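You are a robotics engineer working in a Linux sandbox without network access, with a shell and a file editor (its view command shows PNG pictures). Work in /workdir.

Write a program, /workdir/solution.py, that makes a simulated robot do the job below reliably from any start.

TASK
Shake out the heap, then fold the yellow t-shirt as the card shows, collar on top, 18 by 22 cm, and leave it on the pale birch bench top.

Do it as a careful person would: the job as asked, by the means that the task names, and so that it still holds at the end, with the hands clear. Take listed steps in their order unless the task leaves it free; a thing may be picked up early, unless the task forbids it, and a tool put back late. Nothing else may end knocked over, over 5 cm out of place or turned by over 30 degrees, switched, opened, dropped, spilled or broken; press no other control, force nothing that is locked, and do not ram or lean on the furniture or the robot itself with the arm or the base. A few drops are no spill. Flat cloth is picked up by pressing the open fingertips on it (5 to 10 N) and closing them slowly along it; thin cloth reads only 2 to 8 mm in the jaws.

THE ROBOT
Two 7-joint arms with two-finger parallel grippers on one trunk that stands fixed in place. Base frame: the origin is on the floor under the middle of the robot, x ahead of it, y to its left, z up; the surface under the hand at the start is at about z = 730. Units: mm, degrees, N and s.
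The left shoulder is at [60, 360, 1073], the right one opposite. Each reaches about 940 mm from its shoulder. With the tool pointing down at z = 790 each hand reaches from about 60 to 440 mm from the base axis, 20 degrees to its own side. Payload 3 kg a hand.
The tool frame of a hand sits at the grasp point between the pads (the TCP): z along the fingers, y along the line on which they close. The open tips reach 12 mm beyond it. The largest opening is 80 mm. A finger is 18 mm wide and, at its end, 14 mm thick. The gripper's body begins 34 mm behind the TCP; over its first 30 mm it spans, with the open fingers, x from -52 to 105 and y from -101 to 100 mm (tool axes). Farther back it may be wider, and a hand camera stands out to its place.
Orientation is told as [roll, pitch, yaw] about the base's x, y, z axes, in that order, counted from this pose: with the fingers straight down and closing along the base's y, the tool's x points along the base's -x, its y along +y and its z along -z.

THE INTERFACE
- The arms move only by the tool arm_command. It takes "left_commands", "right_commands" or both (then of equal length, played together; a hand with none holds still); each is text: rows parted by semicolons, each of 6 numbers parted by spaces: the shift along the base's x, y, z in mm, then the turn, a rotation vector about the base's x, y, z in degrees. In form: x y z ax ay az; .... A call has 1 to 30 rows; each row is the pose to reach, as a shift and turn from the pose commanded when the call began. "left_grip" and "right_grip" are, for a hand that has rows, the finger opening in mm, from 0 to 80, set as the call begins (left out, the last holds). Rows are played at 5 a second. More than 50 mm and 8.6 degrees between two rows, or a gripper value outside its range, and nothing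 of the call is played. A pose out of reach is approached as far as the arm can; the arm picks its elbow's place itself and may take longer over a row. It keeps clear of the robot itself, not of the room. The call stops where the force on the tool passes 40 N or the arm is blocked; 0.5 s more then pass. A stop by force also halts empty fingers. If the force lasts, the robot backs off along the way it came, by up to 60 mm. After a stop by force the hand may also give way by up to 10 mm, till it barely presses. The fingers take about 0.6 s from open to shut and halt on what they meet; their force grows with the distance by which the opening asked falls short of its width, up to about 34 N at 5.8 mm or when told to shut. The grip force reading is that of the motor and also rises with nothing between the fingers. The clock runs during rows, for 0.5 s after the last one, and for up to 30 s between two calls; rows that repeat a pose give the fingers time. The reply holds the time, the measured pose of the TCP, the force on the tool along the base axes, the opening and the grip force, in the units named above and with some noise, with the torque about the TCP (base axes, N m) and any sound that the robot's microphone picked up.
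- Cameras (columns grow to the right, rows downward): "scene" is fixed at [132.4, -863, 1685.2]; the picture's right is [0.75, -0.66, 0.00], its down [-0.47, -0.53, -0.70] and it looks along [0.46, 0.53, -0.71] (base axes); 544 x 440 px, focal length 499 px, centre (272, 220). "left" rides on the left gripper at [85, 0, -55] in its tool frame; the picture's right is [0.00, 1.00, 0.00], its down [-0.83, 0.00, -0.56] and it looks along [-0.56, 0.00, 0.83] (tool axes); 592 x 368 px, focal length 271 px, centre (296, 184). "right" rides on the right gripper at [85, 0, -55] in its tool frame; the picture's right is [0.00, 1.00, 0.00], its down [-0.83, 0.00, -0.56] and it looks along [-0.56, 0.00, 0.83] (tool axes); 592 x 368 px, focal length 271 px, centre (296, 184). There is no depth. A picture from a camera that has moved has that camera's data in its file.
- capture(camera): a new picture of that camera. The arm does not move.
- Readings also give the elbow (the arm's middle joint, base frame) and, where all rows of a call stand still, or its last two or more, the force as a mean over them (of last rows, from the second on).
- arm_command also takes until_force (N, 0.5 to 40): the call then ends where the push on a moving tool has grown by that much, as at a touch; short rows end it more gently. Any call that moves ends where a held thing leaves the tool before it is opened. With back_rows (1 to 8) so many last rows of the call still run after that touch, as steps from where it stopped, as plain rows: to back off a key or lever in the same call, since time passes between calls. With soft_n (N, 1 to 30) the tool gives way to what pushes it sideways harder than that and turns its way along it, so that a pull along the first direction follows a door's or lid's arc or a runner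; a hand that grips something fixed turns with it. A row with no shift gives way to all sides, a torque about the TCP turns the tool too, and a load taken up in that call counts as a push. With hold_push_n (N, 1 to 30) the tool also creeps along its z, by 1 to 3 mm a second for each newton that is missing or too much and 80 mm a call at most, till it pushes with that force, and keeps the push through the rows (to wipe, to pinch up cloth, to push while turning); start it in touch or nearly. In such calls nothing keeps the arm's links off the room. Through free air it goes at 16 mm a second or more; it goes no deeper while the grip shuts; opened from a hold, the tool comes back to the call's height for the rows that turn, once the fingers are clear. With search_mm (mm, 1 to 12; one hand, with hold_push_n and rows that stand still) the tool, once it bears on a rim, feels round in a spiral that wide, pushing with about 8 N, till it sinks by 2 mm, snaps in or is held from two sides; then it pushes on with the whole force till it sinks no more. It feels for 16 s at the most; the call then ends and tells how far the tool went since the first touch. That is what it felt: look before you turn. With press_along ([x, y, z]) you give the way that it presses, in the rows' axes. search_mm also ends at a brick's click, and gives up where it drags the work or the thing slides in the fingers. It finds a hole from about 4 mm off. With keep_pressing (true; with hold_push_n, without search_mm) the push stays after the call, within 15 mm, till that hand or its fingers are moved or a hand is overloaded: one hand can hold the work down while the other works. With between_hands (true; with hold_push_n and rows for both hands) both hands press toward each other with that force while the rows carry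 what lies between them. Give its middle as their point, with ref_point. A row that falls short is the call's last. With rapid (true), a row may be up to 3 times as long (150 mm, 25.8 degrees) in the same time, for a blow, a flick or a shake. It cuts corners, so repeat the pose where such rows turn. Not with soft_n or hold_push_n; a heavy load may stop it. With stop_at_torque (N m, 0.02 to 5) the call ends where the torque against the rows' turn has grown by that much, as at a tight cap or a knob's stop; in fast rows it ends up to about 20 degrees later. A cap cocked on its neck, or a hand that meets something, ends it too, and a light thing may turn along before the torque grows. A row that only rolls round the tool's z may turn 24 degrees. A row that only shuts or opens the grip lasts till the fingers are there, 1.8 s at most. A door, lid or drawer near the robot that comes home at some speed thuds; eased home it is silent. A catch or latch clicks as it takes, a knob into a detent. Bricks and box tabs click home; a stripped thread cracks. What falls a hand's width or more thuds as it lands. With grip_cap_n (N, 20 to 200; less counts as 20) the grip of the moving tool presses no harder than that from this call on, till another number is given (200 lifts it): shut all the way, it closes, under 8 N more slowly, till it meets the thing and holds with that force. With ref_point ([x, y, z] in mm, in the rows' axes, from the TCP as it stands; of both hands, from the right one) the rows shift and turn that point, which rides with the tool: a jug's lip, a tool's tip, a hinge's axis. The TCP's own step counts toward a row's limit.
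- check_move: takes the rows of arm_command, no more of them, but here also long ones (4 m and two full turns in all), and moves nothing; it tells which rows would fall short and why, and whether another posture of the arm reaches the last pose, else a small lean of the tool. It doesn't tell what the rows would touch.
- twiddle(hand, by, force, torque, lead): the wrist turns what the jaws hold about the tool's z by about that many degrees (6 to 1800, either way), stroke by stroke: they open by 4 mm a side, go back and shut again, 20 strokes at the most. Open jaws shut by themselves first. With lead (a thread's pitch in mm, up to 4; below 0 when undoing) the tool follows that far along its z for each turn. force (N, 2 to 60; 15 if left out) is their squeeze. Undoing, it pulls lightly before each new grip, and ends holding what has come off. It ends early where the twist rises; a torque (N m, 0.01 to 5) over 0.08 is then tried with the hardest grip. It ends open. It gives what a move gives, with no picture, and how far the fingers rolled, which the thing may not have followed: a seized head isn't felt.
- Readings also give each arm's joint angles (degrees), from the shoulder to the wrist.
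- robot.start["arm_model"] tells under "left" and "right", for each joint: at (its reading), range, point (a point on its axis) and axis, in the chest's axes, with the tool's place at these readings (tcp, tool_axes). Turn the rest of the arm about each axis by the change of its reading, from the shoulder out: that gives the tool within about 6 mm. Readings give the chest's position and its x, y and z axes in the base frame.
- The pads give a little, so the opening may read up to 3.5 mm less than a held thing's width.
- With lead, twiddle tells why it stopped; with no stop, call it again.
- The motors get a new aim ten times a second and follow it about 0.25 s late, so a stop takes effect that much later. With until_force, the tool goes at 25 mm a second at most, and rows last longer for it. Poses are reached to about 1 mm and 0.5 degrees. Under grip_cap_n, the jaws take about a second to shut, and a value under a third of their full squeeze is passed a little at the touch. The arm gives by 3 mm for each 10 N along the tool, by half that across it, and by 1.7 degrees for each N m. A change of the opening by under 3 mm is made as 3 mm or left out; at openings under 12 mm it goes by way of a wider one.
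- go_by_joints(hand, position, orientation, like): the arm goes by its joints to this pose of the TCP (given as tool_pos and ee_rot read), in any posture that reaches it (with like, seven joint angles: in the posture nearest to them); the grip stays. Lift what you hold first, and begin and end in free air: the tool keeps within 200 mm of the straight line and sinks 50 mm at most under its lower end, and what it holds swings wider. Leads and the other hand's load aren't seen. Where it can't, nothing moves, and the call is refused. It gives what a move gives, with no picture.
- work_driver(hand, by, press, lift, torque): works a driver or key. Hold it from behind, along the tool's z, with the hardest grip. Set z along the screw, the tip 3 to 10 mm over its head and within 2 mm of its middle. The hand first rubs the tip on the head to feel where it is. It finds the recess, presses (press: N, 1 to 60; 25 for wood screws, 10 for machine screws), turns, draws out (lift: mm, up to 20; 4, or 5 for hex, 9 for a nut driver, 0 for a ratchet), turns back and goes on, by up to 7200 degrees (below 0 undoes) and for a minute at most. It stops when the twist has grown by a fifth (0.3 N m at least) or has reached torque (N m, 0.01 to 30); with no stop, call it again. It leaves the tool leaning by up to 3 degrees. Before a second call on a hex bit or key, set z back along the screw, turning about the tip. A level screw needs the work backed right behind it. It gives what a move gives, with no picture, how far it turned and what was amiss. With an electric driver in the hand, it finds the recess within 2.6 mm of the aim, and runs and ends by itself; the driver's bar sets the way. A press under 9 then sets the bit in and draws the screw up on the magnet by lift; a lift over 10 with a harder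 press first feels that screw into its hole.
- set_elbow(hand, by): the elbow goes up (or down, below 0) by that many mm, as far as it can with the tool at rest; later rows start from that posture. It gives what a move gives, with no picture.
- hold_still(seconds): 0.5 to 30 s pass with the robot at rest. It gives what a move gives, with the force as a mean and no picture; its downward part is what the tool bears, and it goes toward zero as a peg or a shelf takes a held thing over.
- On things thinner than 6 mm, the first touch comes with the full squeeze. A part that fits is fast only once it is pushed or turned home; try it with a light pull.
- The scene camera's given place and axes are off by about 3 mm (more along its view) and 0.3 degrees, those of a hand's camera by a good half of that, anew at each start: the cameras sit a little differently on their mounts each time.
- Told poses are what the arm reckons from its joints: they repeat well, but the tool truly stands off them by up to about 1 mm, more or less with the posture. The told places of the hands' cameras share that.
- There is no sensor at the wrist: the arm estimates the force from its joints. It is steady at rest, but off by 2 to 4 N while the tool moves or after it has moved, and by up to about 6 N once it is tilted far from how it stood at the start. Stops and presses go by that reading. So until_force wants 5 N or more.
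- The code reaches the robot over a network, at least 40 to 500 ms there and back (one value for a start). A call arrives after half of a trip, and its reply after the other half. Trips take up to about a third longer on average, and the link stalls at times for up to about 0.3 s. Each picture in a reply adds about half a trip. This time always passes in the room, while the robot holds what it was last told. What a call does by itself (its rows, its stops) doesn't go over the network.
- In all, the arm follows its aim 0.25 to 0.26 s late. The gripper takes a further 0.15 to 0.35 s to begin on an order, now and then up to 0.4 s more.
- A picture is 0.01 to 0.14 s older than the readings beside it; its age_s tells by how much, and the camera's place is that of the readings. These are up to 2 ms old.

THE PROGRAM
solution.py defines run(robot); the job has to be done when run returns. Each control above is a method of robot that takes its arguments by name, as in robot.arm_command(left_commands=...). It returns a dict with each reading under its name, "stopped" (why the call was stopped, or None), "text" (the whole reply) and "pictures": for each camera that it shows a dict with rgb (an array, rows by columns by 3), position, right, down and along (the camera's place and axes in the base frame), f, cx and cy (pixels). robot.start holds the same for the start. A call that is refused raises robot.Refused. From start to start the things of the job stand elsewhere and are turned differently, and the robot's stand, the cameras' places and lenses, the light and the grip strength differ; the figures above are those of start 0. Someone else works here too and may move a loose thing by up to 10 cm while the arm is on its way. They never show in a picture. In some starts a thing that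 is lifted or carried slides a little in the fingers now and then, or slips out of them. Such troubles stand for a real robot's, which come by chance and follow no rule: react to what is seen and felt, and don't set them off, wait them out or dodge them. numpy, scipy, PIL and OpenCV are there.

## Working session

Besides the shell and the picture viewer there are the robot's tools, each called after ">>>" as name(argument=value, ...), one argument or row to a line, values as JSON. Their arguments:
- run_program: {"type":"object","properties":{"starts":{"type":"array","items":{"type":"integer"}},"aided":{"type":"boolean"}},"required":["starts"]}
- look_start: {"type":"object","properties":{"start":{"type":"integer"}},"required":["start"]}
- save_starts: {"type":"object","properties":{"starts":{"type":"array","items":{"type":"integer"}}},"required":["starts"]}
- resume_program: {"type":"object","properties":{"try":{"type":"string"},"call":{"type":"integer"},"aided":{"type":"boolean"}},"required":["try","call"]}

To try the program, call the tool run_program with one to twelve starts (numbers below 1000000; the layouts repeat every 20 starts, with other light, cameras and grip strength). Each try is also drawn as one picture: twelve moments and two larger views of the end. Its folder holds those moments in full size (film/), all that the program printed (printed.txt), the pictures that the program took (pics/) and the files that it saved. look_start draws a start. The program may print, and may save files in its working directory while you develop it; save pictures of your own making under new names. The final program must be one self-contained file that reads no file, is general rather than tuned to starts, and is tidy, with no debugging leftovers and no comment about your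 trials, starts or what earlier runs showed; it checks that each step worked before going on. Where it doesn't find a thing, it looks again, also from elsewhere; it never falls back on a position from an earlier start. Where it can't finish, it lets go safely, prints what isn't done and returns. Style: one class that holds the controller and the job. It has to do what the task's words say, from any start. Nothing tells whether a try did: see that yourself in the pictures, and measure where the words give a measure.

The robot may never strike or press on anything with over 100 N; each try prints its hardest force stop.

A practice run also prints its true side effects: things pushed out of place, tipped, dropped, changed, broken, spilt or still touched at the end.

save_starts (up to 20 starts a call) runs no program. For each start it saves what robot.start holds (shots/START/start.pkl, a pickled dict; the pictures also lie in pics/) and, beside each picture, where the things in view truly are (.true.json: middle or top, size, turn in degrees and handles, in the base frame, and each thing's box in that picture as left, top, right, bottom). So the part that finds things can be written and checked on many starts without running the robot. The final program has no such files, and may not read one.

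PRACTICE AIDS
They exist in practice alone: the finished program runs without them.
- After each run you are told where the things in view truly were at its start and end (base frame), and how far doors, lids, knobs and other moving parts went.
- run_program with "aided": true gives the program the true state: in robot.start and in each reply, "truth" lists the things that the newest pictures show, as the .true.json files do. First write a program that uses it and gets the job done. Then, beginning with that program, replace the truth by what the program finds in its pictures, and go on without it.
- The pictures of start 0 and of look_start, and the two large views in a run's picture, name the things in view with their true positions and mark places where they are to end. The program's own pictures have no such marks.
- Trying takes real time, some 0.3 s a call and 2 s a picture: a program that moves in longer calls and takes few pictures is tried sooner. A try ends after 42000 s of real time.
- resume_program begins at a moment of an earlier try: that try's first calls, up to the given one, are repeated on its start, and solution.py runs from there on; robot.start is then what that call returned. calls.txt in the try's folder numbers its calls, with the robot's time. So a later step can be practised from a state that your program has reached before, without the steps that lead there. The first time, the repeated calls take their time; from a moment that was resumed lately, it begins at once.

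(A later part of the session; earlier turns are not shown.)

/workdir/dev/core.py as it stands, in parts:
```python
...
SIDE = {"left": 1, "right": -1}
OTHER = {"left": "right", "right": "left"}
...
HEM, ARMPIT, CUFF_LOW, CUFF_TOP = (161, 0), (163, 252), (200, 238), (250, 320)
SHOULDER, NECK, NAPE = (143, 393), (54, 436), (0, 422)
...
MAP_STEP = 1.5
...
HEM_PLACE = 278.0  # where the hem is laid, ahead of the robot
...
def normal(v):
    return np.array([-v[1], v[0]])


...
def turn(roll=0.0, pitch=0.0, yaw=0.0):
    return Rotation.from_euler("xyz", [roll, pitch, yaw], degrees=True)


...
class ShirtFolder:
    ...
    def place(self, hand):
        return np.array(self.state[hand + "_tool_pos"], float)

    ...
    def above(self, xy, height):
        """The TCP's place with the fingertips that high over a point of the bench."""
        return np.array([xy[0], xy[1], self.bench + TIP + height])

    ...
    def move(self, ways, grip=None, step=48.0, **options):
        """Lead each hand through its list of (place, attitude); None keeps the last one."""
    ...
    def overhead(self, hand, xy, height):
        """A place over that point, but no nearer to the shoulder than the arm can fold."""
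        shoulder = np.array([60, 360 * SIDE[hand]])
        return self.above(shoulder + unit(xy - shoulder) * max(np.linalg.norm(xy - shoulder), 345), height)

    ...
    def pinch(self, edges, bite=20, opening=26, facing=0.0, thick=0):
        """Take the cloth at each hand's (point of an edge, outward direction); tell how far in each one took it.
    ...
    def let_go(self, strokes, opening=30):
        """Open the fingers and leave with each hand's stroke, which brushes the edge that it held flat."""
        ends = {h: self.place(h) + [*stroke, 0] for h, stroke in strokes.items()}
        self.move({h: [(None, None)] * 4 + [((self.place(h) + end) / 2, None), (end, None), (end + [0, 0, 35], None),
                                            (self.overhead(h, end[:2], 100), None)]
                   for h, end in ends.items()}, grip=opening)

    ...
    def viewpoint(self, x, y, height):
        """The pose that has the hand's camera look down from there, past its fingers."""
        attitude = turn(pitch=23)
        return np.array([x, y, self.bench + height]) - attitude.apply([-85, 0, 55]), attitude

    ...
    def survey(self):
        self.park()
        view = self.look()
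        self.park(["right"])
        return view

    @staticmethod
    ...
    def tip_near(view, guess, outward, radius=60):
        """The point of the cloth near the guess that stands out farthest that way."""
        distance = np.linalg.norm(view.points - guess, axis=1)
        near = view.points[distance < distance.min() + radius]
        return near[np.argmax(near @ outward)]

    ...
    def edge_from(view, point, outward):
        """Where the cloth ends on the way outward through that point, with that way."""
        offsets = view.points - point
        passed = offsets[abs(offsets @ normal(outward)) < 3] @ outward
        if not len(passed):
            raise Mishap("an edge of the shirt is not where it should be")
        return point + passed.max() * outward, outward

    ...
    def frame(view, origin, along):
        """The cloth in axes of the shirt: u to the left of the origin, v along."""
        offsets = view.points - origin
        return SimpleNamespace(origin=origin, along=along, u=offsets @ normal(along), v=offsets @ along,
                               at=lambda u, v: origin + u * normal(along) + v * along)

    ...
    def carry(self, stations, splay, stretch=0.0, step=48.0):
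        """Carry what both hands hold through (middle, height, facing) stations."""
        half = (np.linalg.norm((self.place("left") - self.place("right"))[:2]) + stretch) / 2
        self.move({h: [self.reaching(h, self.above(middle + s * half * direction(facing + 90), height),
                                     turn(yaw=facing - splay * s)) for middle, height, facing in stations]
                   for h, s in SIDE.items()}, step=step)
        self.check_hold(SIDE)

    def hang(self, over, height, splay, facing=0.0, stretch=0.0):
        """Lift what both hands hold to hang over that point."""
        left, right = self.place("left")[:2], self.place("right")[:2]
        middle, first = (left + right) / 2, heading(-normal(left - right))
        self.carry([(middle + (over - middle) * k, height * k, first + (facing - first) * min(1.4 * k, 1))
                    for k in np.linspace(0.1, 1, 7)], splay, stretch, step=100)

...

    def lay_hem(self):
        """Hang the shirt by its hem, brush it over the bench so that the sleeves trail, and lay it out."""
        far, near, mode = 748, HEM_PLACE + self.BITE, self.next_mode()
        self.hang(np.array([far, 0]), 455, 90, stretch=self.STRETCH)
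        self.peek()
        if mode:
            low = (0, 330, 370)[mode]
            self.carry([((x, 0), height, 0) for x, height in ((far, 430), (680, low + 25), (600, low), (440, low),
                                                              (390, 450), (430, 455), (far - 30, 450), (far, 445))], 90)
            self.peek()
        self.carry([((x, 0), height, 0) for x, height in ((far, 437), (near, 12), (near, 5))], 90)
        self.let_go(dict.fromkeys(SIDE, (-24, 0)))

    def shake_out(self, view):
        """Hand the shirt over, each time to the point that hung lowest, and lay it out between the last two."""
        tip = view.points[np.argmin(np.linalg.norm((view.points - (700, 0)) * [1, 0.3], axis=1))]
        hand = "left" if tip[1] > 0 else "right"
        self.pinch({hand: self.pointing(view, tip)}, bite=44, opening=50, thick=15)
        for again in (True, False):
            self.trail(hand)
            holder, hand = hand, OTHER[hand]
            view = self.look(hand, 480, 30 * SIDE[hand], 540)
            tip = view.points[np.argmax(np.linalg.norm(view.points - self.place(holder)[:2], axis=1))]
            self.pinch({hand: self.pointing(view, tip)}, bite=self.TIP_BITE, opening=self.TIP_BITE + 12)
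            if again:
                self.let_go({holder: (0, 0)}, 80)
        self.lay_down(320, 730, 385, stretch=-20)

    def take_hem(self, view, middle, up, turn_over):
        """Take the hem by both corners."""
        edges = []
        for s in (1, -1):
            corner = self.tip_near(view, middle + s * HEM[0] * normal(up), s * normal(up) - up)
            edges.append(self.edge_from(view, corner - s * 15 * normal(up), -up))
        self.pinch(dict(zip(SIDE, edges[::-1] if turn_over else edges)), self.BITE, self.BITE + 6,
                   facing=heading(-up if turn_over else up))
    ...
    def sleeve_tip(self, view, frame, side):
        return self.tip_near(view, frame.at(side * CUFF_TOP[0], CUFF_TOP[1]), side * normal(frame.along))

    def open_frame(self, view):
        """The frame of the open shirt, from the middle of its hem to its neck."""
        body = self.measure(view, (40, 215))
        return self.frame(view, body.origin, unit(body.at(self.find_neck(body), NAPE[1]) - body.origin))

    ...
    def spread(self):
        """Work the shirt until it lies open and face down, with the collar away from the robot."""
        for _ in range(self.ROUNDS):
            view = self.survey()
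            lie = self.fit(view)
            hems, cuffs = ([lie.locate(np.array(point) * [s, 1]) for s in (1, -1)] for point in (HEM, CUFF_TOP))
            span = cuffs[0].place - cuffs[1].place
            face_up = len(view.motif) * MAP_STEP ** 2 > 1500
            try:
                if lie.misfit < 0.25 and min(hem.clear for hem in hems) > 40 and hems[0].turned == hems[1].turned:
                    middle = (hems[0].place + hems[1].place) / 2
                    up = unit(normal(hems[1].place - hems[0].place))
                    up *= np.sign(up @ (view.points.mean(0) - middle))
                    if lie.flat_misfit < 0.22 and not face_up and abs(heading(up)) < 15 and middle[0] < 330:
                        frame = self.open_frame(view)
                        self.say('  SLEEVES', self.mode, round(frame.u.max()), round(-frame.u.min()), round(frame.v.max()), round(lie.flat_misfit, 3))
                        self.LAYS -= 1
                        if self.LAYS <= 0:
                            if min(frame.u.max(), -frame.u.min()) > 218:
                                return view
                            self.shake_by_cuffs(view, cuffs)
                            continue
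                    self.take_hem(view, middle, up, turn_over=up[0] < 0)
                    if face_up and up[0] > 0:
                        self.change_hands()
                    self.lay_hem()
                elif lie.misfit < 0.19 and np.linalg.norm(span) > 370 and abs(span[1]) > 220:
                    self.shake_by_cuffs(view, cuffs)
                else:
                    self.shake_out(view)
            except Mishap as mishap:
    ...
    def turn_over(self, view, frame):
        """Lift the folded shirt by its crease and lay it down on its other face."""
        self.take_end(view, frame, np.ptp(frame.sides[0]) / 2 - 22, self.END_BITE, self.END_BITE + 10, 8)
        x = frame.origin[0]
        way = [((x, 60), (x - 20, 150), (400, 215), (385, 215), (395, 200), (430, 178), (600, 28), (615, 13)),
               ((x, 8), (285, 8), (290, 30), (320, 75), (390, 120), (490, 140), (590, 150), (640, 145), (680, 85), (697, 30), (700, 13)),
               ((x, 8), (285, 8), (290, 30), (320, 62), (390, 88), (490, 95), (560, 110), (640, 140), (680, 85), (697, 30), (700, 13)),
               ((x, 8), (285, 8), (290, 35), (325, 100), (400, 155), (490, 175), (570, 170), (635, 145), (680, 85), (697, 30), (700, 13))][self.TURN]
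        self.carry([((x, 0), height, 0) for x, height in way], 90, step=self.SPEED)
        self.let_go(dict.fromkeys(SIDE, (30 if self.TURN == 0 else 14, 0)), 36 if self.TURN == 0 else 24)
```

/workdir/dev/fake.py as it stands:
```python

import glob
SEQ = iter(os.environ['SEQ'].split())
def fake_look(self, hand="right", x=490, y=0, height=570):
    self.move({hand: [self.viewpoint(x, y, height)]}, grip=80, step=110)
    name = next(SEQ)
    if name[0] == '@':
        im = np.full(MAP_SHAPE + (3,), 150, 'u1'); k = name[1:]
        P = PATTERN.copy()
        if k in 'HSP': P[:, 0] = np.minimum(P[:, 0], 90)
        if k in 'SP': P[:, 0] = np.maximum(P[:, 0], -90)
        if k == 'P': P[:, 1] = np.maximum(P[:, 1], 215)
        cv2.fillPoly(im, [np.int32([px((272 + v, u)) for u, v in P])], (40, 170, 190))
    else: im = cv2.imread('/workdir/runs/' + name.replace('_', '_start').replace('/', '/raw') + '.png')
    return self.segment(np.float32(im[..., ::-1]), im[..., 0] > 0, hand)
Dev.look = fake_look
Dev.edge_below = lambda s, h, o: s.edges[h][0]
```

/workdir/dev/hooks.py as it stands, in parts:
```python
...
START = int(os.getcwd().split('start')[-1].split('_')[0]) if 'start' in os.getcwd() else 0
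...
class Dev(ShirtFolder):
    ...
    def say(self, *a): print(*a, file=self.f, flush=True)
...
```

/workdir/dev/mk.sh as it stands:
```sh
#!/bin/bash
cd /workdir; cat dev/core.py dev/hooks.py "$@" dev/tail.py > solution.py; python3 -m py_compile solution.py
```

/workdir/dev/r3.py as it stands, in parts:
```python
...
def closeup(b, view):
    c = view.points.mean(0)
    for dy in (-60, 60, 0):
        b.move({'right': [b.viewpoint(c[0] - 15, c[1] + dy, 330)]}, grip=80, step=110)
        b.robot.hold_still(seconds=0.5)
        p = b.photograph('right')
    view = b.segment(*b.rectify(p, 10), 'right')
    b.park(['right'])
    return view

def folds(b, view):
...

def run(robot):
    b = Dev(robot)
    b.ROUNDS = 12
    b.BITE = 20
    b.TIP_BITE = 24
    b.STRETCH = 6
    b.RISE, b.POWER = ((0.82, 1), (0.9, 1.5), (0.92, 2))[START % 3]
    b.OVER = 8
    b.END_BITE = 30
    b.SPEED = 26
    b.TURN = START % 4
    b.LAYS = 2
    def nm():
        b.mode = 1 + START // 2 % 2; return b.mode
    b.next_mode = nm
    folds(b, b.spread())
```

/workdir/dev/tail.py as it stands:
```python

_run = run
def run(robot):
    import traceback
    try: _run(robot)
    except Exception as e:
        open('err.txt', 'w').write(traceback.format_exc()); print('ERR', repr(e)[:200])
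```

View /workdir/tmp/a.png

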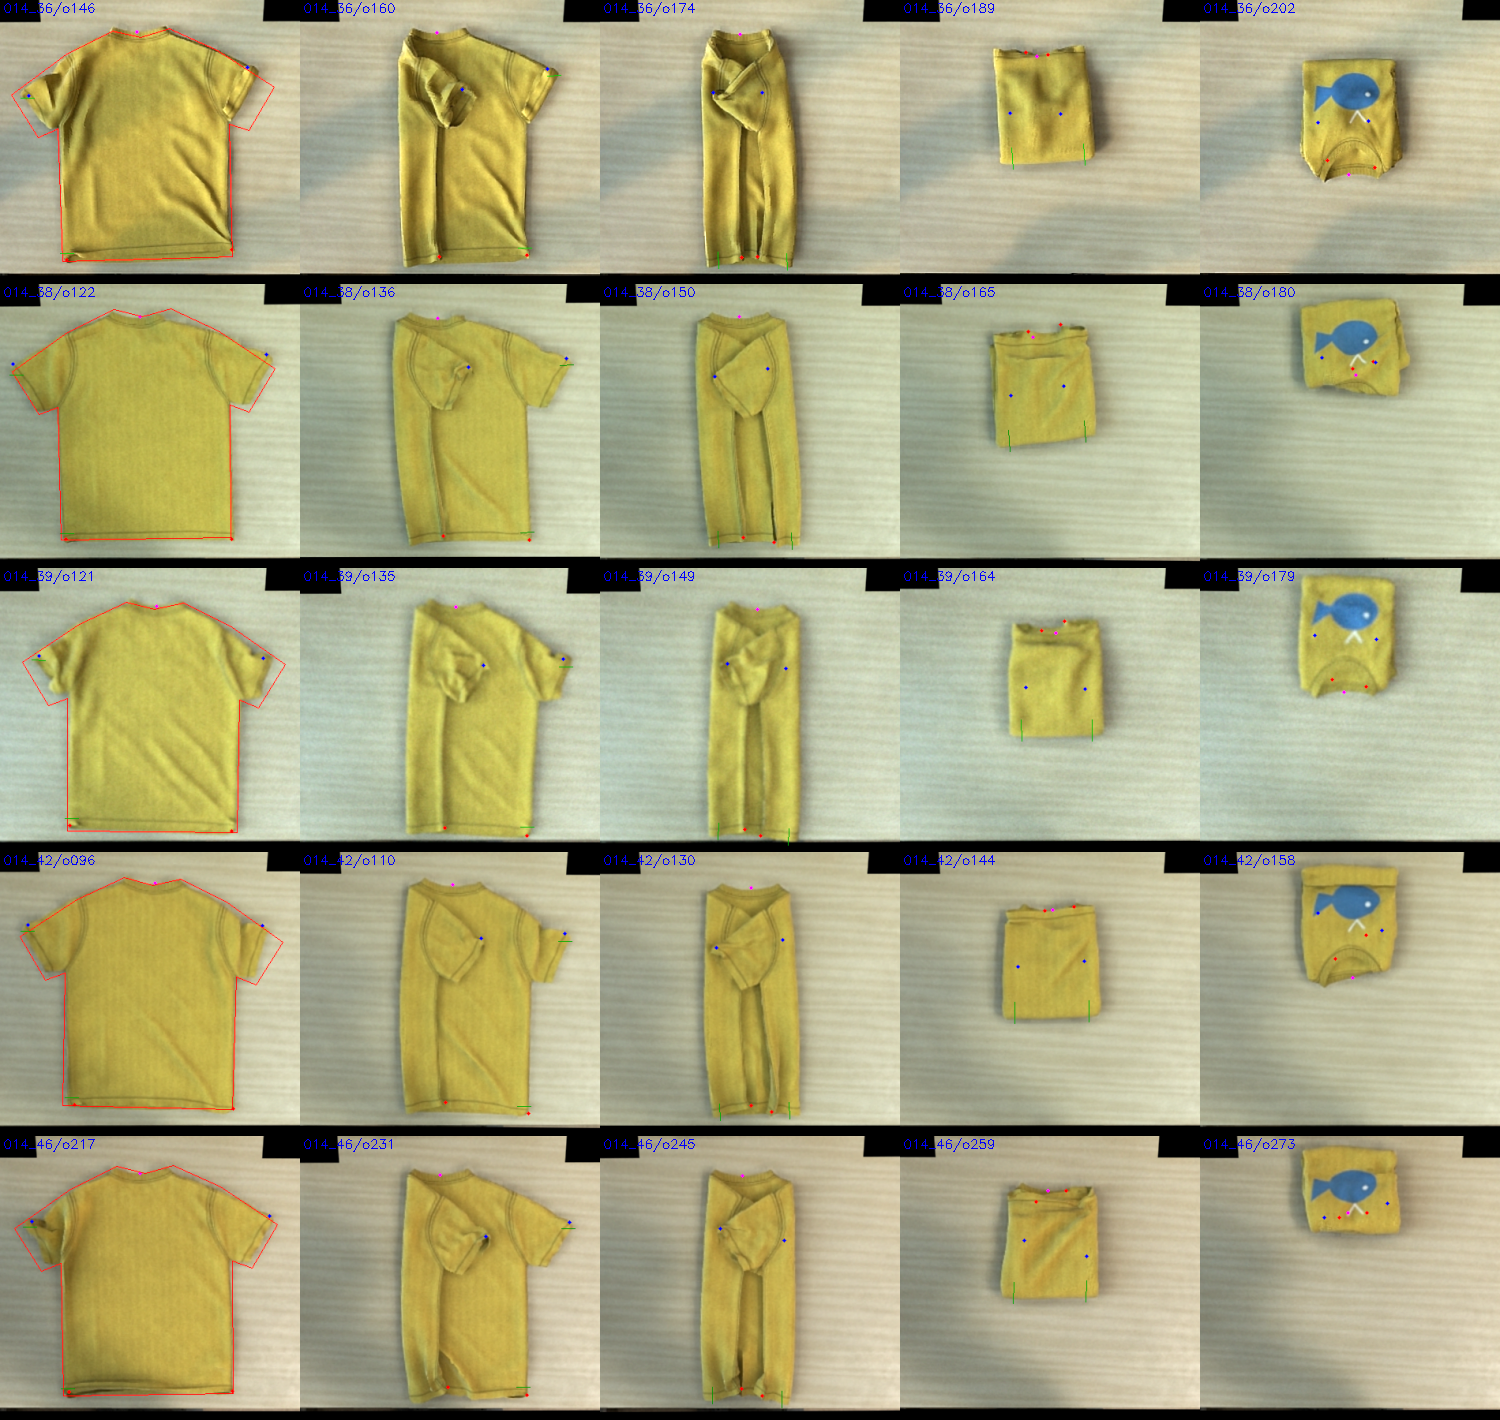

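```bash
cd /workdir; python3 - <<'P'
s=open('dev/core.py').read()
def rep(a,b,new):
    global s
    i=s.index(a); j=s.index(b,i) if b else len(s)
    s=s[:i]+new+s[j:]
rep('    def lay_hem(self','    def shake_out','''    def lay_hem(self):
        """Hang the shirt by its hem and lay it out toward the robot."""
        far, near = 748, HEM_PLACE + self.BITE
        self.hang(np.array([far, 0]), 455, 90, stretch=self.STRETCH)
        self.carry([((x, 0), height, 0) for x, height in ((far, 437), (near, 12), (near, 5))], 90, step=self.LAY_SPEED)
        self.let_go(dict.fromkeys(SIDE, (-24, 0)))

    def smooth_sleeves(self, frame):
        """Stroke both sleeves outward at once."""
        self.move({h: [(self.above(frame.at(105 * s, 335), height), turn(yaw=-90 * s)) for height in (140, 40)]
                   for h, s in SIDE.items()}, grip=30, step=100)
        self.move({h: [(self.above(frame.at(u * s, v), height), None) for u, v, height in (
            (105, 335, 12), (115, 335, self.WIPE), (200, 322, self.WIPE), (272, 295, self.WIPE), (280, 292, 45))]
                   for h, s in SIDE.items()}, step=16)

    def drag(self, view, frame, side, by):
        out = side * normal(frame.along)
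        cuff_hand = "left" if side > 0 else "right"
        corner = self.tip_near(view, frame.at(side * HEM[0], 0), out - frame.along)
        self.pinch({OTHER[cuff_hand]: self.edge_from(view, corner + 15 * frame.along, out),
                    cuff_hand: self.edge_from(view, self.sleeve_tip(view, frame, side) - 5 * frame.along, out)},
                   self.BITE, self.BITE + 6)
        self.move({h: [(self.above(self.place(h)[:2] + k * by * out, 6), None) for k in (0.1, 1)] for h in SIDE}, step=20)
        self.let_go(dict.fromkeys(SIDE, 24 * out))

    def lay_by_shoulders(self, view, frame, half):
        self.pinch({h: self.edge_from(view, frame.at(s * half, 300), frame.along) for h, s in SIDE.items()},
                   self.BITE, self.BITE + 6)
        drop = np.interp(half, *np.transpose([SHOULDER, CUFF_TOP])) - 12
        self.hang(np.array([340, 0]), drop + 50, 90, stretch=self.STRETCH)
        self.carry([((x, 0), height, 0) for x, height in ((285, drop + 40), (285, drop + 30), (285, drop + 20), (285, drop + 10),
                                                          (290 + drop, 12), (290 + drop, 5))], 90)
        self.let_go(dict.fromkeys(SIDE, (24, 0)))

''')
rep('        way = [((x, 60)',None,'''        way = [((x, 60), (x - 20, 150), (400, 215), (385, 215), (395, 200), (430, 178), (600, 28), (615, 13)),
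               ((x, 10), (x - 50, 60), (310, 130), (335, 162), (400, 178), (480, 170), (545, 142), (590, 85), (607, 30), (610, 13))][self.TURN]
        self.carry([((x, 0), height, 0) for x, height in way], 90, step=self.SPEED)
        self.let_go(dict.fromkeys(SIDE, (30, 0)), 36)
''')
i=s.index("                        frame = self.open_frame(view)\n                        self.say('  SLEEVES'"); j=s.index("                    self.take_hem(view, middle, up")
s=s[:i]+"                        return view\n"+s[j:]
s=s.replace("face_up = len(view.motif) * MAP_STEP ** 2 > 1500","face_up = len(view.motif) * MAP_STEP ** 2 > self.FISH")
open('dev/core.py','w').write(s)
s=open('dev/r3.py').read()
s=s[:s.index('def run(')].replace("b.viewpoint(c[0] - 15,","b.viewpoint(min(c[0] - 15, 560),")+'''def run(robot):
    b = Dev(robot)
    b.ROUNDS = 7
    b.BITE = 20
    b.TIP_BITE = 24
    b.STRETCH = 6
    b.FISH = 1e9
    b.RISE, b.POWER = 0.9, 1.7
    b.OVER = 8
    b.LAY_SPEED = (30, 48, 120)[START % 3]
    b.WIPE = (2.5, 4.5)[START % 2]
    b.END_BITE = (30, 40)[START // 2 % 2]
    b.SPEED = 26
    b.TURN = START % 2
    def see(tag, view=None):
        view = view or b.survey(); fr = b.open_frame(view)
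        b.say('  SLEEVES', tag, b.name, round(fr.u.max()), round(-fr.u.min()), round(fr.v.max()), *([int(c[2]) - 730 for c in b.tr['own_corners'][2:]] if b.tr else []))
        return view, fr
    view, fr = see('lay', b.spread())
    b.smooth_sleeves(fr); view, fr = see('wipe')
    if min(fr.u.max(), -fr.u.min()) < 228:
        b.drag(view, fr, 1, 100); view, fr = see('dragL')
        b.drag(view, fr, -1, 110); view, fr = see('dragR')
    b.lay_by_shoulders(view, fr, (145, 180)[START // 6 % 2]); view, fr = see('shoulder')
    b.smooth_sleeves(fr); view, fr = see('wipe')
    folds(b, view)
'''
open('dev/r4.py','w').write(s)
P
bash dev/mk.sh dev/r4.py dev/fake.py; python3 - <<'P'
import cv2,numpy as np
im=cv2.imread('/workdir/runs/013_start25/raw117.png'); cv2.imwrite('/workdir/runs/013_start25/raw900.png',np.roll(im,-67,1))
P
for s in 48 54; do SEQ="013_34/055 013_25/103 013_25/117 013_25/900 013_25/103 013_25/103 013_25/103" C=75 python3 dev/mock.py $s 2>&1 | grep -v '^  ' | tail -24 | cut -c1-170; done; rm runs/013_start25/raw900.png; bash dev/mk.sh dev/r4.py
```

```text
8 ['let_go', 'lay_hem'] (68, 'fore', 'fore', 5, [[274, 143, 748], [274, -143, 748]]) reach 232 398
14 ['pinch', 'pinch'] (64, 'fore', 'flange', 3, [[552, 213, 783], [294, 157, 783]]) reach 403 433
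15 ['pinch', 'pinch'] (65, 'fore', 'flange', 0, [[552, 213, 768], [294, 157, 768]]) reach 437 495
16 ['press_and_close', 'pinch'] (67, 'fore', 'flange', 0, [[552, 213, 747], [294, 157, 747]]) reach 442 495
17 ['press_and_close', 'pinch'] (67, 'fore', 'flange', 0, [[552, 213, 747], [294, 157, 747]]) reach 442 495
18 ['drag', 'run'] (57, 'fore', 'flange', 5, [[551, 313, 749], [293, 257, 749]]) reach 422 584
19 ['let_go', 'drag'] (39, 'fore', 'flange', 8, [[550, 337, 843], [293, 281, 843]]) reach 404 606
27 ['let_go', 'drag'] (74, 'flange', 'fore', 8, [[307, -179, 843], [616, -208, 843]]) reach 489 519
46 ['let_go', 'fold_side'] (60, 'fore', 'flange', 8, [[587, -56, 843], [290, 17, 843]]) reach 355 594
Traceback (most recent call last):
StopIteration
8 ['let_go', 'lay_hem'] (68, 'fore', 'fore', 5, [[274, 143, 748], [274, -143, 748]]) reach 232 398
14 ['pinch', 'pinch'] (64, 'fore', 'flange', 3, [[552, 213, 783], [294, 157, 783]]) reach 403 433
15 ['pinch', 'pinch'] (65, 'fore', 'flange', 0, [[552, 213, 768], [294, 157, 768]]) reach 437 495
16 ['press_and_close', 'pinch'] (67, 'fore', 'flange', 0, [[552, 213, 747], [294, 157, 747]]) reach 442 495
17 ['press_and_close', 'pinch'] (67, 'fore', 'flange', 0, [[552, 213, 747], [294, 157, 747]]) reach 442 495
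18 ['drag', 'run'] (57, 'fore', 'flange', 5, [[551, 313, 749], [293, 257, 749]]) reach 422 584
19 ['let_go', 'drag'] (39, 'fore', 'flange', 8, [[550, 337, 843], [293, 281, 843]]) reach 404 606
27 ['let_go', 'drag'] (74, 'flange', 'fore', 8, [[307, -179, 843], [616, -208, 843]]) reach 489 519
46 ['let_go', 'fold_side'] (60, 'fore', 'flange', 8, [[587, -56, 843], [290, 17, 843]]) reach 355 594
Traceback (most recent call last):
StopIteration
```

```bash
cd /workdir; python3 - <<'P'
s=open('dev/core.py').read()
s=s.replace("self.hang(np.array([far, 0]), 455, 90, stretch=self.STRETCH)\n        self.carry([((x, 0), height, 0)","self.hang(np.array([far, self.Y]), 455, 90, stretch=self.STRETCH)\n        self.carry([((x, self.Y), height, 0)")
open('dev/core.py','w').write(s)
s=open('dev/r4.py').read().replace("    b.FISH","    b.Y = -50\n    b.FISH").replace("-1, 110","-1, 100")
open('dev/r4.py','w').write(s)
import cv2,numpy as np
im=cv2.imread('/workdir/runs/013_start25/raw117.png'); cv2.imwrite('/workdir/runs/013_start25/raw900.png',np.roll(im,-33,1));cv2.imwrite('/workdir/runs/013_start25/raw901.png',np.roll(im,33,1))
P
bash dev/mk.sh dev/r4.py dev/fake.py; SEQ="013_34/055 013_25/901 013_25/901 013_25/900 013_25/901 013_25/103 013_25/103" C=62 python3 dev/mock.py 48 2>&1 | grep -v '^  ' | tail -24 | cut -c1-170; rm runs/013_start25/raw90?.png; bash dev/mk.sh dev/r4.py
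```

```text
8 ['let_go', 'lay_hem'] (132, 'wrist', 'fore', 0, [[298, 93, 748], [298, -193, 748]]) reach 207 397
19 ['let_go', 'drag'] (45, 'fore', 'flange', 8, [[550, 287, 843], [293, 232, 843]]) reach 409 561
46 ['let_go', 'fold_side'] (60, 'fore', 'flange', 8, [[587, -56, 843], [290, 17, 843]]) reach 355 594
Traceback (most recent call last):
StopIteration
```

```bash
cd /workdir; python3 - <<'P'
s=open('dev/core.py').read()
if 'nearest = min(end[0]' not in s:
    s=s.replace('''        self.move({h: [(None, None)] * 4 + [((self.place(h) + end) / 2''','''        nearest = min(end[0] for end in ends.values())
        self.move({h: [(None, None)] * 4 + [((self.place(h) + end) / 2''').replace("(self.overhead(h, end[:2], 100), None)]","(self.overhead(h, end[:2], 100 + 0.3 * (end[0] - nearest)), None)]")
open('dev/core.py','w').write(s)
s=open('dev/r4.py').read().replace("b.Y = -50","b.Y = 0").replace("1, 100)","1, 90)")
open('dev/r4.py','w').write(s)
import cv2,numpy as np
im=cv2.imread('/workdir/runs/013_start25/raw117.png'); cv2.imwrite('/workdir/runs/013_start25/raw900.png',np.roll(im,-60,1))
P
bash dev/mk.sh dev/r4.py dev/fake.py; SEQ="013_34/055 013_25/117 013_25/117 013_25/900 013_25/117 013_25/103 013_25/103" C=66 python3 dev/mock.py 48 2>&1 | grep -v '^  ' | tail -24 | cut -c1-170; bash dev/mk.sh dev/r4.py
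```

```text
8 ['let_go', 'lay_hem'] (68, 'fore', 'fore', 5, [[274, 143, 748], [274, -143, 748]]) reach 232 398
14 ['pinch', 'pinch'] (64, 'fore', 'flange', 3, [[552, 213, 783], [294, 157, 783]]) reach 403 433
15 ['pinch', 'pinch'] (65, 'fore', 'flange', 0, [[552, 213, 768], [294, 157, 768]]) reach 437 495
18 ['drag', 'run'] (58, 'fore', 'flange', 5, [[551, 303, 749], [293, 247, 749]]) reach 423 575
19 ['let_go', 'drag'] (51, 'fore', 'flange', 6, [[550, 327, 784], [293, 271, 784]]) reach 404 597
Traceback (most recent call last):
StopIteration
```

```bash
cd /workdir; sed -i 's/self.place(h)\[:2\] + k \* by \* out, 6)/self.place(h)[:2] + k * by * (1 if h == cuff_hand else 0.7) * out, 6)/' dev/core.py; bash dev/mk.sh dev/r4.py dev/fake.py; SEQ="013_34/055 013_25/117 013_25/117 013_25/900 013_25/117 013_25/103 013_25/103" C=62 python3 dev/mock.py 48 2>&1 | grep -v '^  ' | tail -24 | cut -c1-170; rm runs/013_start25/raw900.png; bash dev/mk.sh dev/r4.py; grep -c fake_look solution.py
```

```text
8 ['let_go', 'lay_hem'] (68, 'fore', 'fore', 5, [[274, 143, 748], [274, -143, 748]]) reach 232 398
Traceback (most recent call last):
StopIteration
0
```

>>> run_program(
  starts=[48,49,50,51,52,53,54,55,56,57,58,59],
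  aided=true,
)

```text
start 48: the program ran to its end; ended at 432 s after 191 calls; force stops 0; side effects: none; picture: runs/015_start48/film.png
truly, at the start (base frame, mm): pale birch bench top top [650.0, -30.0, 730.0], turned -90.0 degrees; yellow t-shirt middle [493.0, -81.0, 762.0], its own corners (two of the hem, then the upper outer ends) [[414.0, -85.0, 731.0], [486.0, -76.0, 731.0], [542.0, -179.0, 731.0], [438.0, -4.0, 731.0]], the middle of its top edge [577.0, -103.0, 735.0], 20% lying open; folding card middle [924.0, -51.0, 863.0], turned -90.0 degrees
truly, at the end (base frame, mm): pale birch bench top top [650.0, -30.0, 730.0], turned -90.0 degrees; yellow t-shirt middle [559.0, 2.0, 742.0], its own corners (two of the hem, then the upper outer ends) [[475.0, 42.0, 736.0], [464.0, -68.0, 736.0], [525.0, 51.0, 739.0], [519.0, -37.0, 746.0]], the middle of its top edge [443.0, -2.0, 732.0], 29% lying open; handle of the big window middle [244.0, 619.0, 1177.0], turned to 0.0 degrees (shut 0.0, open 90.0)
truly, parts that move: handle of the big window turns from 0 (shut) to 90 (open) degrees: 0 at the start, 0 to 0 on the way, 0 at the end

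start 49: the program ran to its end; ended at 160 s after 78 calls; force stops 1, the hardest at 170 N; side effects: none; picture: runs/015_start49/film.png
truly, at the start (base frame, mm): pale birch bench top top [650.0, -30.0, 730.0], turned -90.0 degrees; yellow t-shirt middle [487.0, -99.0, 762.0], its own corners (two of the hem, then the upper outer ends) [[566.0, -95.0, 731.0], [494.0, -104.0, 731.0], [438.0, -1.0, 731.0], [542.0, -176.0, 731.0]], the middle of its top edge [403.0, -77.0, 735.0], 21% lying open
truly, at the end (base frame, mm): pale birch bench top top [650.0, -30.0, 730.0], turned -90.0 degrees; yellow t-shirt middle [536.0, -85.0, 737.0], its own corners (two of the hem, then the upper outer ends) [[282.0, -157.0, 739.0], [405.0, 132.0, 739.0], [657.0, 79.0, 734.0], [554.0, -275.0, 737.0]], the middle of its top edge [722.0, -163.0, 732.0], 77% lying open
ERR Mishap('a move was stopped: stopped in row 6 (left hand): the force on the tool passed its limit at 170 N (the readings are from after the stop) (hand on the other arm); the commanded pose is now the

start 50: the program ran to its end; ended at 374 s after 165 calls; force stops 0; side effects: none; picture: runs/015_start50/film.png
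truly, at the start (base frame, mm): pale birch bench top top [650.0, -30.0, 730.0], turned -90.0 degrees; yellow t-shirt middle [493.0, -81.0, 762.0], its own corners (two of the hem, then the upper outer ends) [[414.0, -85.0, 731.0], [486.0, -76.0, 731.0], [542.0, -179.0, 731.0], [438.0, -4.0, 731.0]], the middle of its top edge [577.0, -103.0, 735.0], 20% lying open; folding card middle [912.0, -87.0, 863.0], turned -87.0 degrees
truly, at the end (base frame, mm): pale birch bench top top [650.0, -30.0, 730.0], turned -90.0 degrees; yellow t-shirt middle [569.0, 8.0, 743.0], its own corners (two of the hem, then the upper outer ends) [[492.0, 52.0, 737.0], [482.0, -51.0, 735.0], [549.0, 59.0, 739.0], [543.0, -32.0, 747.0]], the middle of its top edge [456.0, 13.0, 732.0], 27% lying open; handle of the big window middle [244.0, 619.0, 1177.0], turned to 0.0 degrees (shut 0.0, open 90.0)
truly, parts that move: handle of the big window turns from 0 (shut) to 90 (open) degrees: 0 at the start, 0 to 0 on the way, 0 at the end

start 51: the program ran to its end; ended at 352 s after 176 calls; force stops 0; side effects: none; picture: runs/015_start51/film.png
truly, at the start (base frame, mm): pale birch bench top top [650.0, -30.0, 730.0], turned -90.0 degrees; yellow t-shirt middle [487.0, -99.0, 762.0], its own corners (two of the hem, then the upper outer ends) [[566.0, -95.0, 731.0], [494.0, -104.0, 731.0], [438.0, -1.0, 731.0], [542.0, -176.0, 731.0]], the middle of its top edge [403.0, -77.0, 735.0], 21% lying open
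truly, at the end (base frame, mm): pale birch bench top top [650.0, -30.0, 730.0], turned -90.0 degrees; yellow t-shirt middle [589.0, -1.0, 744.0], its own corners (two of the hem, then the upper outer ends) [[494.0, -59.0, 739.0], [491.0, 28.0, 735.0], [568.0, -57.0, 743.0], [586.0, 56.0, 739.0]], the middle of its top edge [474.0, -12.0, 732.0], 26% lying open

start 52: the program ran to its end; ended at 457 s after 192 calls; force stops 0; side effects: none; picture: runs/015_start52/film.png
truly, at the start (base frame, mm): pale birch bench top top [650.0, -30.0, 730.0], turned -90.0 degrees; yellow t-shirt middle [493.0, -81.0, 762.0], its own corners (two of the hem, then the upper outer ends) [[414.0, -86.0, 731.0], [486.0, -77.0, 731.0], [542.0, -179.0, 731.0], [438.0, -4.0, 731.0]], the middle of its top edge [577.0, -103.0, 735.0], 20% lying open; folding card middle [903.0, -97.0, 863.0], turned -83.0 degrees
truly, at the end (base frame, mm): pale birch bench top top [650.0, -30.0, 730.0], turned -90.0 degrees; yellow t-shirt middle [561.0, 3.0, 743.0], its own corners (two of the hem, then the upper outer ends) [[494.0, 134.0, 740.0], [493.0, -57.0, 741.0], [530.0, 44.0, 735.0], [500.0, -16.0, 751.0]], the middle of its top edge [440.0, -7.0, 733.0], 32% lying open

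start 53: the program ran to its end; ended at 357 s after 164 calls; force stops 0; side effects: none; picture: runs/015_start53/film.png
truly, at the start (base frame, mm): pale birch bench top top [650.0, -30.0, 730.0], turned -90.0 degrees; yellow t-shirt middle [493.0, -81.0, 762.0], its own corners (two of the hem, then the upper outer ends) [[414.0, -86.0, 731.0], [486.0, -77.0, 731.0], [542.0, -179.0, 731.0], [438.0, -4.0, 731.0]], the middle of its top edge [577.0, -103.0, 735.0], 20% lying open; folding card middle [912.0, -54.0, 863.0], turned -90.0 degrees
truly, at the end (base frame, mm): pale birch bench top top [650.0, -30.0, 730.0], turned -90.0 degrees; yellow t-shirt middle [571.0, -2.0, 743.0], its own corners (two of the hem, then the upper outer ends) [[475.0, 43.0, 733.0], [486.0, -44.0, 737.0], [544.0, 26.0, 735.0], [551.0, -40.0, 749.0]], the middle of its top edge [453.0, 33.0, 732.0], 27% lying open

start 54: the program ran to its end; ended at 389 s after 194 calls; force stops 0; side effects: none; picture: runs/015_start54/film.png
truly, at the start (base frame, mm): pale birch bench top top [650.0, -30.0, 730.0], turned -90.0 degrees; yellow t-shirt middle [487.0, -99.0, 762.0], its own corners (two of the hem, then the upper outer ends) [[566.0, -95.0, 731.0], [494.0, -104.0, 731.0], [438.0, -1.0, 731.0], [542.0, -176.0, 731.0]], the middle of its top edge [403.0, -77.0, 735.0], 21% lying open; folding card middle [910.0, -81.0, 863.0], turned -91.0 degrees
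truly, at the end (base frame, mm): pale birch bench top top [650.0, -30.0, 730.0], turned -90.0 degrees; yellow t-shirt middle [566.0, 3.0, 743.0], its own corners (two of the hem, then the upper outer ends) [[467.0, -69.0, 736.0], [498.0, 43.0, 737.0], [524.0, -40.0, 749.0], [539.0, 41.0, 740.0]], the middle of its top edge [451.0, -5.0, 732.0], 27% lying open

start 55: the program ran to its end; ended at 359 s after 172 calls; force stops 0; side effects: none; picture: runs/015_start55/film.png
truly, at the start (base frame, mm): pale birch bench top top [650.0, -30.0, 730.0], turned -90.0 degrees; yellow t-shirt middle [487.0, -99.0, 762.0], its own corners (two of the hem, then the upper outer ends) [[566.0, -95.0, 731.0], [494.0, -104.0, 731.0], [438.0, -1.0, 731.0], [542.0, -176.0, 731.0]], the middle of its top edge [403.0, -77.0, 735.0], 21% lying open; folding card middle [924.0, -129.0, 863.0], turned -88.0 degrees
truly, at the end (base frame, mm): yellow t-shirt middle [587.0, 3.0, 744.0], its own corners (two of the hem, then the upper outer ends) [[492.0, -27.0, 746.0], [483.0, 48.0, 739.0], [586.0, -48.0, 743.0], [573.0, 45.0, 739.0]], the middle of its top edge [468.0, 21.0, 732.0], 26% lying open; handle of the big window middle [244.0, 619.0, 1177.0], turned to 0.0 degrees (shut 0.0, open 90.0)
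truly, parts that move: handle of the big window turns from 0 (shut) to 90 (open) degrees: 0 at the start, 0 to 0 on the way, 0 at the end

start 56: the program ran to its end; ended at 250 s after 122 calls; force stops 0; side effects: none; picture: runs/015_start56/film.png
truly, at the start (base frame, mm): pale birch bench top top [650.0, -30.0, 730.0], turned -90.0 degrees; yellow t-shirt middle [487.0, -99.0, 762.0], its own corners (two of the hem, then the upper outer ends) [[566.0, -95.0, 731.0], [494.0, -104.0, 731.0], [438.0, -1.0, 731.0], [542.0, -176.0, 731.0]], the middle of its top edge [403.0, -77.0, 735.0], 21% lying open; folding card middle [910.0, -149.0, 863.0], turned -95.0 degrees; handle of the big window middle [244.0, 619.0, 1177.0], turned to 0.0 degrees (shut 0.0, open 90.0)
truly, at the end (base frame, mm): pale birch bench top top [650.0, -30.0, 730.0], turned -90.0 degrees; yellow t-shirt middle [524.0, 103.0, 739.0], its own corners (two of the hem, then the upper outer ends) [[341.0, -6.0, 755.0], [307.0, 46.0, 746.0], [647.0, 93.0, 750.0], [603.0, 208.0, 750.0]], the middle of its top edge [692.0, 178.0, 732.0], 45% lying open
truly, parts that move: handle of the big window turns from 0 (shut) to 90 (open) degrees: 0 at the start, 0 to 0 on the way, 0 at the end
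ERR Mishap('a move fell short')

start 57: the program ran to its end; ended at 320 s after 164 calls; force stops 0; side effects: none; picture: runs/015_start57/film.png
truly, at the start (base frame, mm): pale birch bench top top [650.0, -30.0, 730.0], turned -90.0 degrees; yellow t-shirt middle [487.0, -99.0, 762.0], its own corners (two of the hem, then the upper outer ends) [[566.0, -95.0, 731.0], [494.0, -104.0, 731.0], [438.0, -1.0, 731.0], [542.0, -176.0, 731.0]], the middle of its top edge [403.0, -77.0, 735.0], 21% lying open; folding card middle [916.0, -122.0, 863.0], turned -89.0 degrees
truly, at the end (base frame, mm): pale birch bench top top [650.0, -30.0, 730.0], turned -90.0 degrees; yellow t-shirt middle [578.0, -1.0, 743.0], its own corners (two of the hem, then the upper outer ends) [[495.0, -70.0, 735.0], [502.0, 50.0, 735.0], [542.0, -55.0, 749.0], [554.0, 50.0, 741.0]], the middle of its top edge [454.0, -1.0, 732.0], 28% lying open; handle of the big window middle [244.0, 619.0, 1177.0], turned to 0.0 degrees (shut 0.0, open 90.0)
truly, parts that move: handle of the big window turns from 0 (shut) to 90 (open) degrees: 0 at the start, 0 to 0 on the way, 0 at the end

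start 58: the program ran to its end; ended at 429 s after 199 calls; force stops 0; side effects: none; picture: runs/015_start58/film.png
truly, at the start (base frame, mm): pale birch bench top top [650.0, -30.0, 730.0], turned -90.0 degrees; yellow t-shirt middle [493.0, -81.0, 762.0], its own corners (two of the hem, then the upper outer ends) [[414.0, -85.0, 731.0], [486.0, -76.0, 731.0], [542.0, -179.0, 731.0], [438.0, -4.0, 731.0]], the middle of its top edge [577.0, -103.0, 735.0], 20% lying open; folding card middle [913.0, -140.0, 863.0], turned -91.0 degrees
truly, at the end (base frame, mm): pale birch bench top top [650.0, -30.0, 730.0], turned -90.0 degrees; yellow t-shirt middle [562.0, 2.0, 742.0], its own corners (two of the hem, then the upper outer ends) [[457.0, 47.0, 735.0], [459.0, -60.0, 742.0], [531.0, 49.0, 741.0], [517.0, -36.0, 746.0]], the middle of its top edge [454.0, 4.0, 734.0], 28% lying open

start 59: the program ran to its end; ended at 327 s after 163 calls; force stops 0; side effects: none; picture: runs/015_start59/film.png
truly, at the start (base frame, mm): pale birch bench top top [650.0, -30.0, 730.0], turned -90.0 degrees; yellow t-shirt middle [487.0, -99.0, 762.0], its own corners (two of the hem, then the upper outer ends) [[566.0, -95.0, 731.0], [494.0, -104.0, 731.0], [438.0, -1.0, 731.0], [542.0, -176.0, 731.0]], the middle of its top edge [403.0, -77.0, 735.0], 21% lying open
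truly, at the end (base frame, mm): pale birch bench top top [650.0, -30.0, 730.0], turned -90.0 degrees; yellow t-shirt middle [578.0, 6.0, 743.0], its own corners (two of the hem, then the upper outer ends) [[492.0, -53.0, 734.0], [502.0, 50.0, 734.0], [519.0, -32.0, 749.0], [545.0, 62.0, 739.0]], the middle of its top edge [457.0, 11.0, 732.0], 28% lying open
```

```bash
cd /workdir; tail -7 runs/015_start49/log.txt | cut -c1-260; tail -3 runs/015_start56/log.txt | cut -c1-300; for s in 48 49 50 51 52 53 54 55 56 57 58 59; do echo -n "$s: "; grep SLEEVES runs/015_start$s/log.txt | awk '{printf "%s %s/%s(%s,%s) L%s | ", $2,$4,$5,$7,$8,$6}'; echo; done; python3 - <<'P'
import subprocess
F=[]
for s in range(48,60):
    d=f'runs/015_start{s}'; L=[l.split() for l in open(d+'/log.txt') if 'SLEEVES' in l]
    f=[d+'/'+l[2] for l in L]
    if len(L)>2 and L[2][1]=='shoulder': f=f[:2]+['tmp/0.png']*2+f[2:]
    F+=f+['tmp/0.png']*(6-len(f))
subprocess.run(['python3','dev/mont.py','6','250','crop=130,10,570,385']+F[:36]); subprocess.run(['cp','tmp/a.png','tmp/b.png'])
subprocess.run(['python3','dev/mont.py','6','250','crop=130,10,570,385']+F[36:])
P
```

```text
[74 t=151.5] joints left None
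[75 1195s t=153.9] look<survey  | r [546,0,1216] [0,23,0] F-0.8 w79.9 e[253,-265,1319] j3=20 j7=39
  LOOK 76 top 767.0 open 0.77 [[282, -157, 739], [405, 132, 739], [657, 79, 734], [554, -275, 737]] [722.0, -163.0, 732.0] C [[707, -16, 731], [405, 132, 739], [282, -157, 739], [554, -275, 737]] [536.0, -85.0, 737.0]
[77 t=158.0] joints right None
  SLEEVES wipe o076.png 212 202 456 4 7
[78 1200s t=159.8] pinch<pinch STOP | l [444,182,964] [0,0,-7] F1.4 w25.9 e[67,334,1398] j3=18 j7=14 SHORT194 | r [434,-20,964] [-1,0,11] F1.3 w26.3 e[131,-302,1386] j3=28 j7=33 SHORT231
     NOTE ['stops so far: 1, the hardest at 170 N', 'stopped in row 6 (left hand): the force on the tool passed its limit at 170 N (the readings are from after the stop) (hand on the other arm); the commanded pose is now the measured one']
[121 1679s t=245.5] swing<fold_side  | l [362,-13,750] [0,0,19] F3.1 w2.3 e[246,226,1306] j3=16 j7=93 | r [591,198,759] [0,0,19] F-0.2 w2.3 e[294,-137,1122] j3=8 j7=31
[122 1743s t=249.9] let_go<fold_side  | l [353,11,770] [0,0,19] F0.0 w30.0 e[152,179,1329] j3=-15 j7=52 SHORT73 | r [583,222,794] [0,0,19] F-0.2 w30.4 e[286,-130,1124] j3=9 j7=33 SHORT118
     NOTE ['left hand out of reach, approached as far as the arm can: row 7 (row 7: the arm would meet the other arm; short by 15.0 mm and 0.0 degrees)']
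48: lay 214/227(1,4) L435 | wipe 233/204(9,1) L406 | dragL 256/227(9,2) L404 | dragR 255/237(11,5) L412 | shoulder 246/248(11,8) L431 | wipe 242/253(4,4) L423 | 
49: lay 145/326(6,7) L423 | wipe 212/202(4,7) L456 | 
50: lay 195/234(12,9) L437 | wipe 248/249(7,1) L415 | shoulder 248/238(1,3) L433 | wipe 247/241(5,1) L419 | 
51: lay 228/212(9,1) L446 | wipe 246/214(7,1) L440 | dragL 250/249(2,2) L440 | dragR 249/252(3,1) L441 | shoulder 244/248(1,2) L437 | wipe 256/256(4,4) L434 | 
52: lay 246/209(1,8) L439 | wipe 243/224(1,11) L427 | dragL 252/250(2,5) L430 | dragR 249/256(4,5) L431 | shoulder 245/248(7,12) L433 | wipe 237/242(2,12) L426 | 
53: lay 241/244(13,3) L439 | wipe 243/256(11,4) L422 | shoulder 199/248(12,1) L433 | wipe 222/248(4,1) L414 | 
54: lay 218/229(1,1) L441 | wipe 203/205(6,16) L423 | dragL 241/232(3,15) L410 | dragR 248/241(2,7) L411 | shoulder 291/190(2,4) L407 | wipe 256/257(1,8) L416 | 
55: lay 223/250(8,8) L438 | wipe 248/257(6,8) L426 | shoulder 239/250(1,14) L432 | wipe 241/251(1,5) L428 | 
56: lay 243/219(11,14) L438 | wipe 255/244(6,5) L418 | shoulder 275/216(9,3) L410 | wipe 277/202(9,7) L404 | 
57: lay 240/211(6,20) L436 | wipe 255/257(4,5) L427 | shoulder 251/232(9,1) L433 | wipe 259/251(3,3) L432 | 
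58: lay 244/201(2,4) L435 | wipe 219/212(2,15) L414 | dragL 242/237(3,12) L419 | dragR 245/241(2,12) L428 | shoulder 254/240(3,11) L406 | wipe 220/236(10,3) L425 | 
59: lay 235/248(10,9) L439 | wipe 251/246(6,12) L428 | shoulder 249/249(9,9) L432 | wipe 254/261(6,7) L422 | 
```

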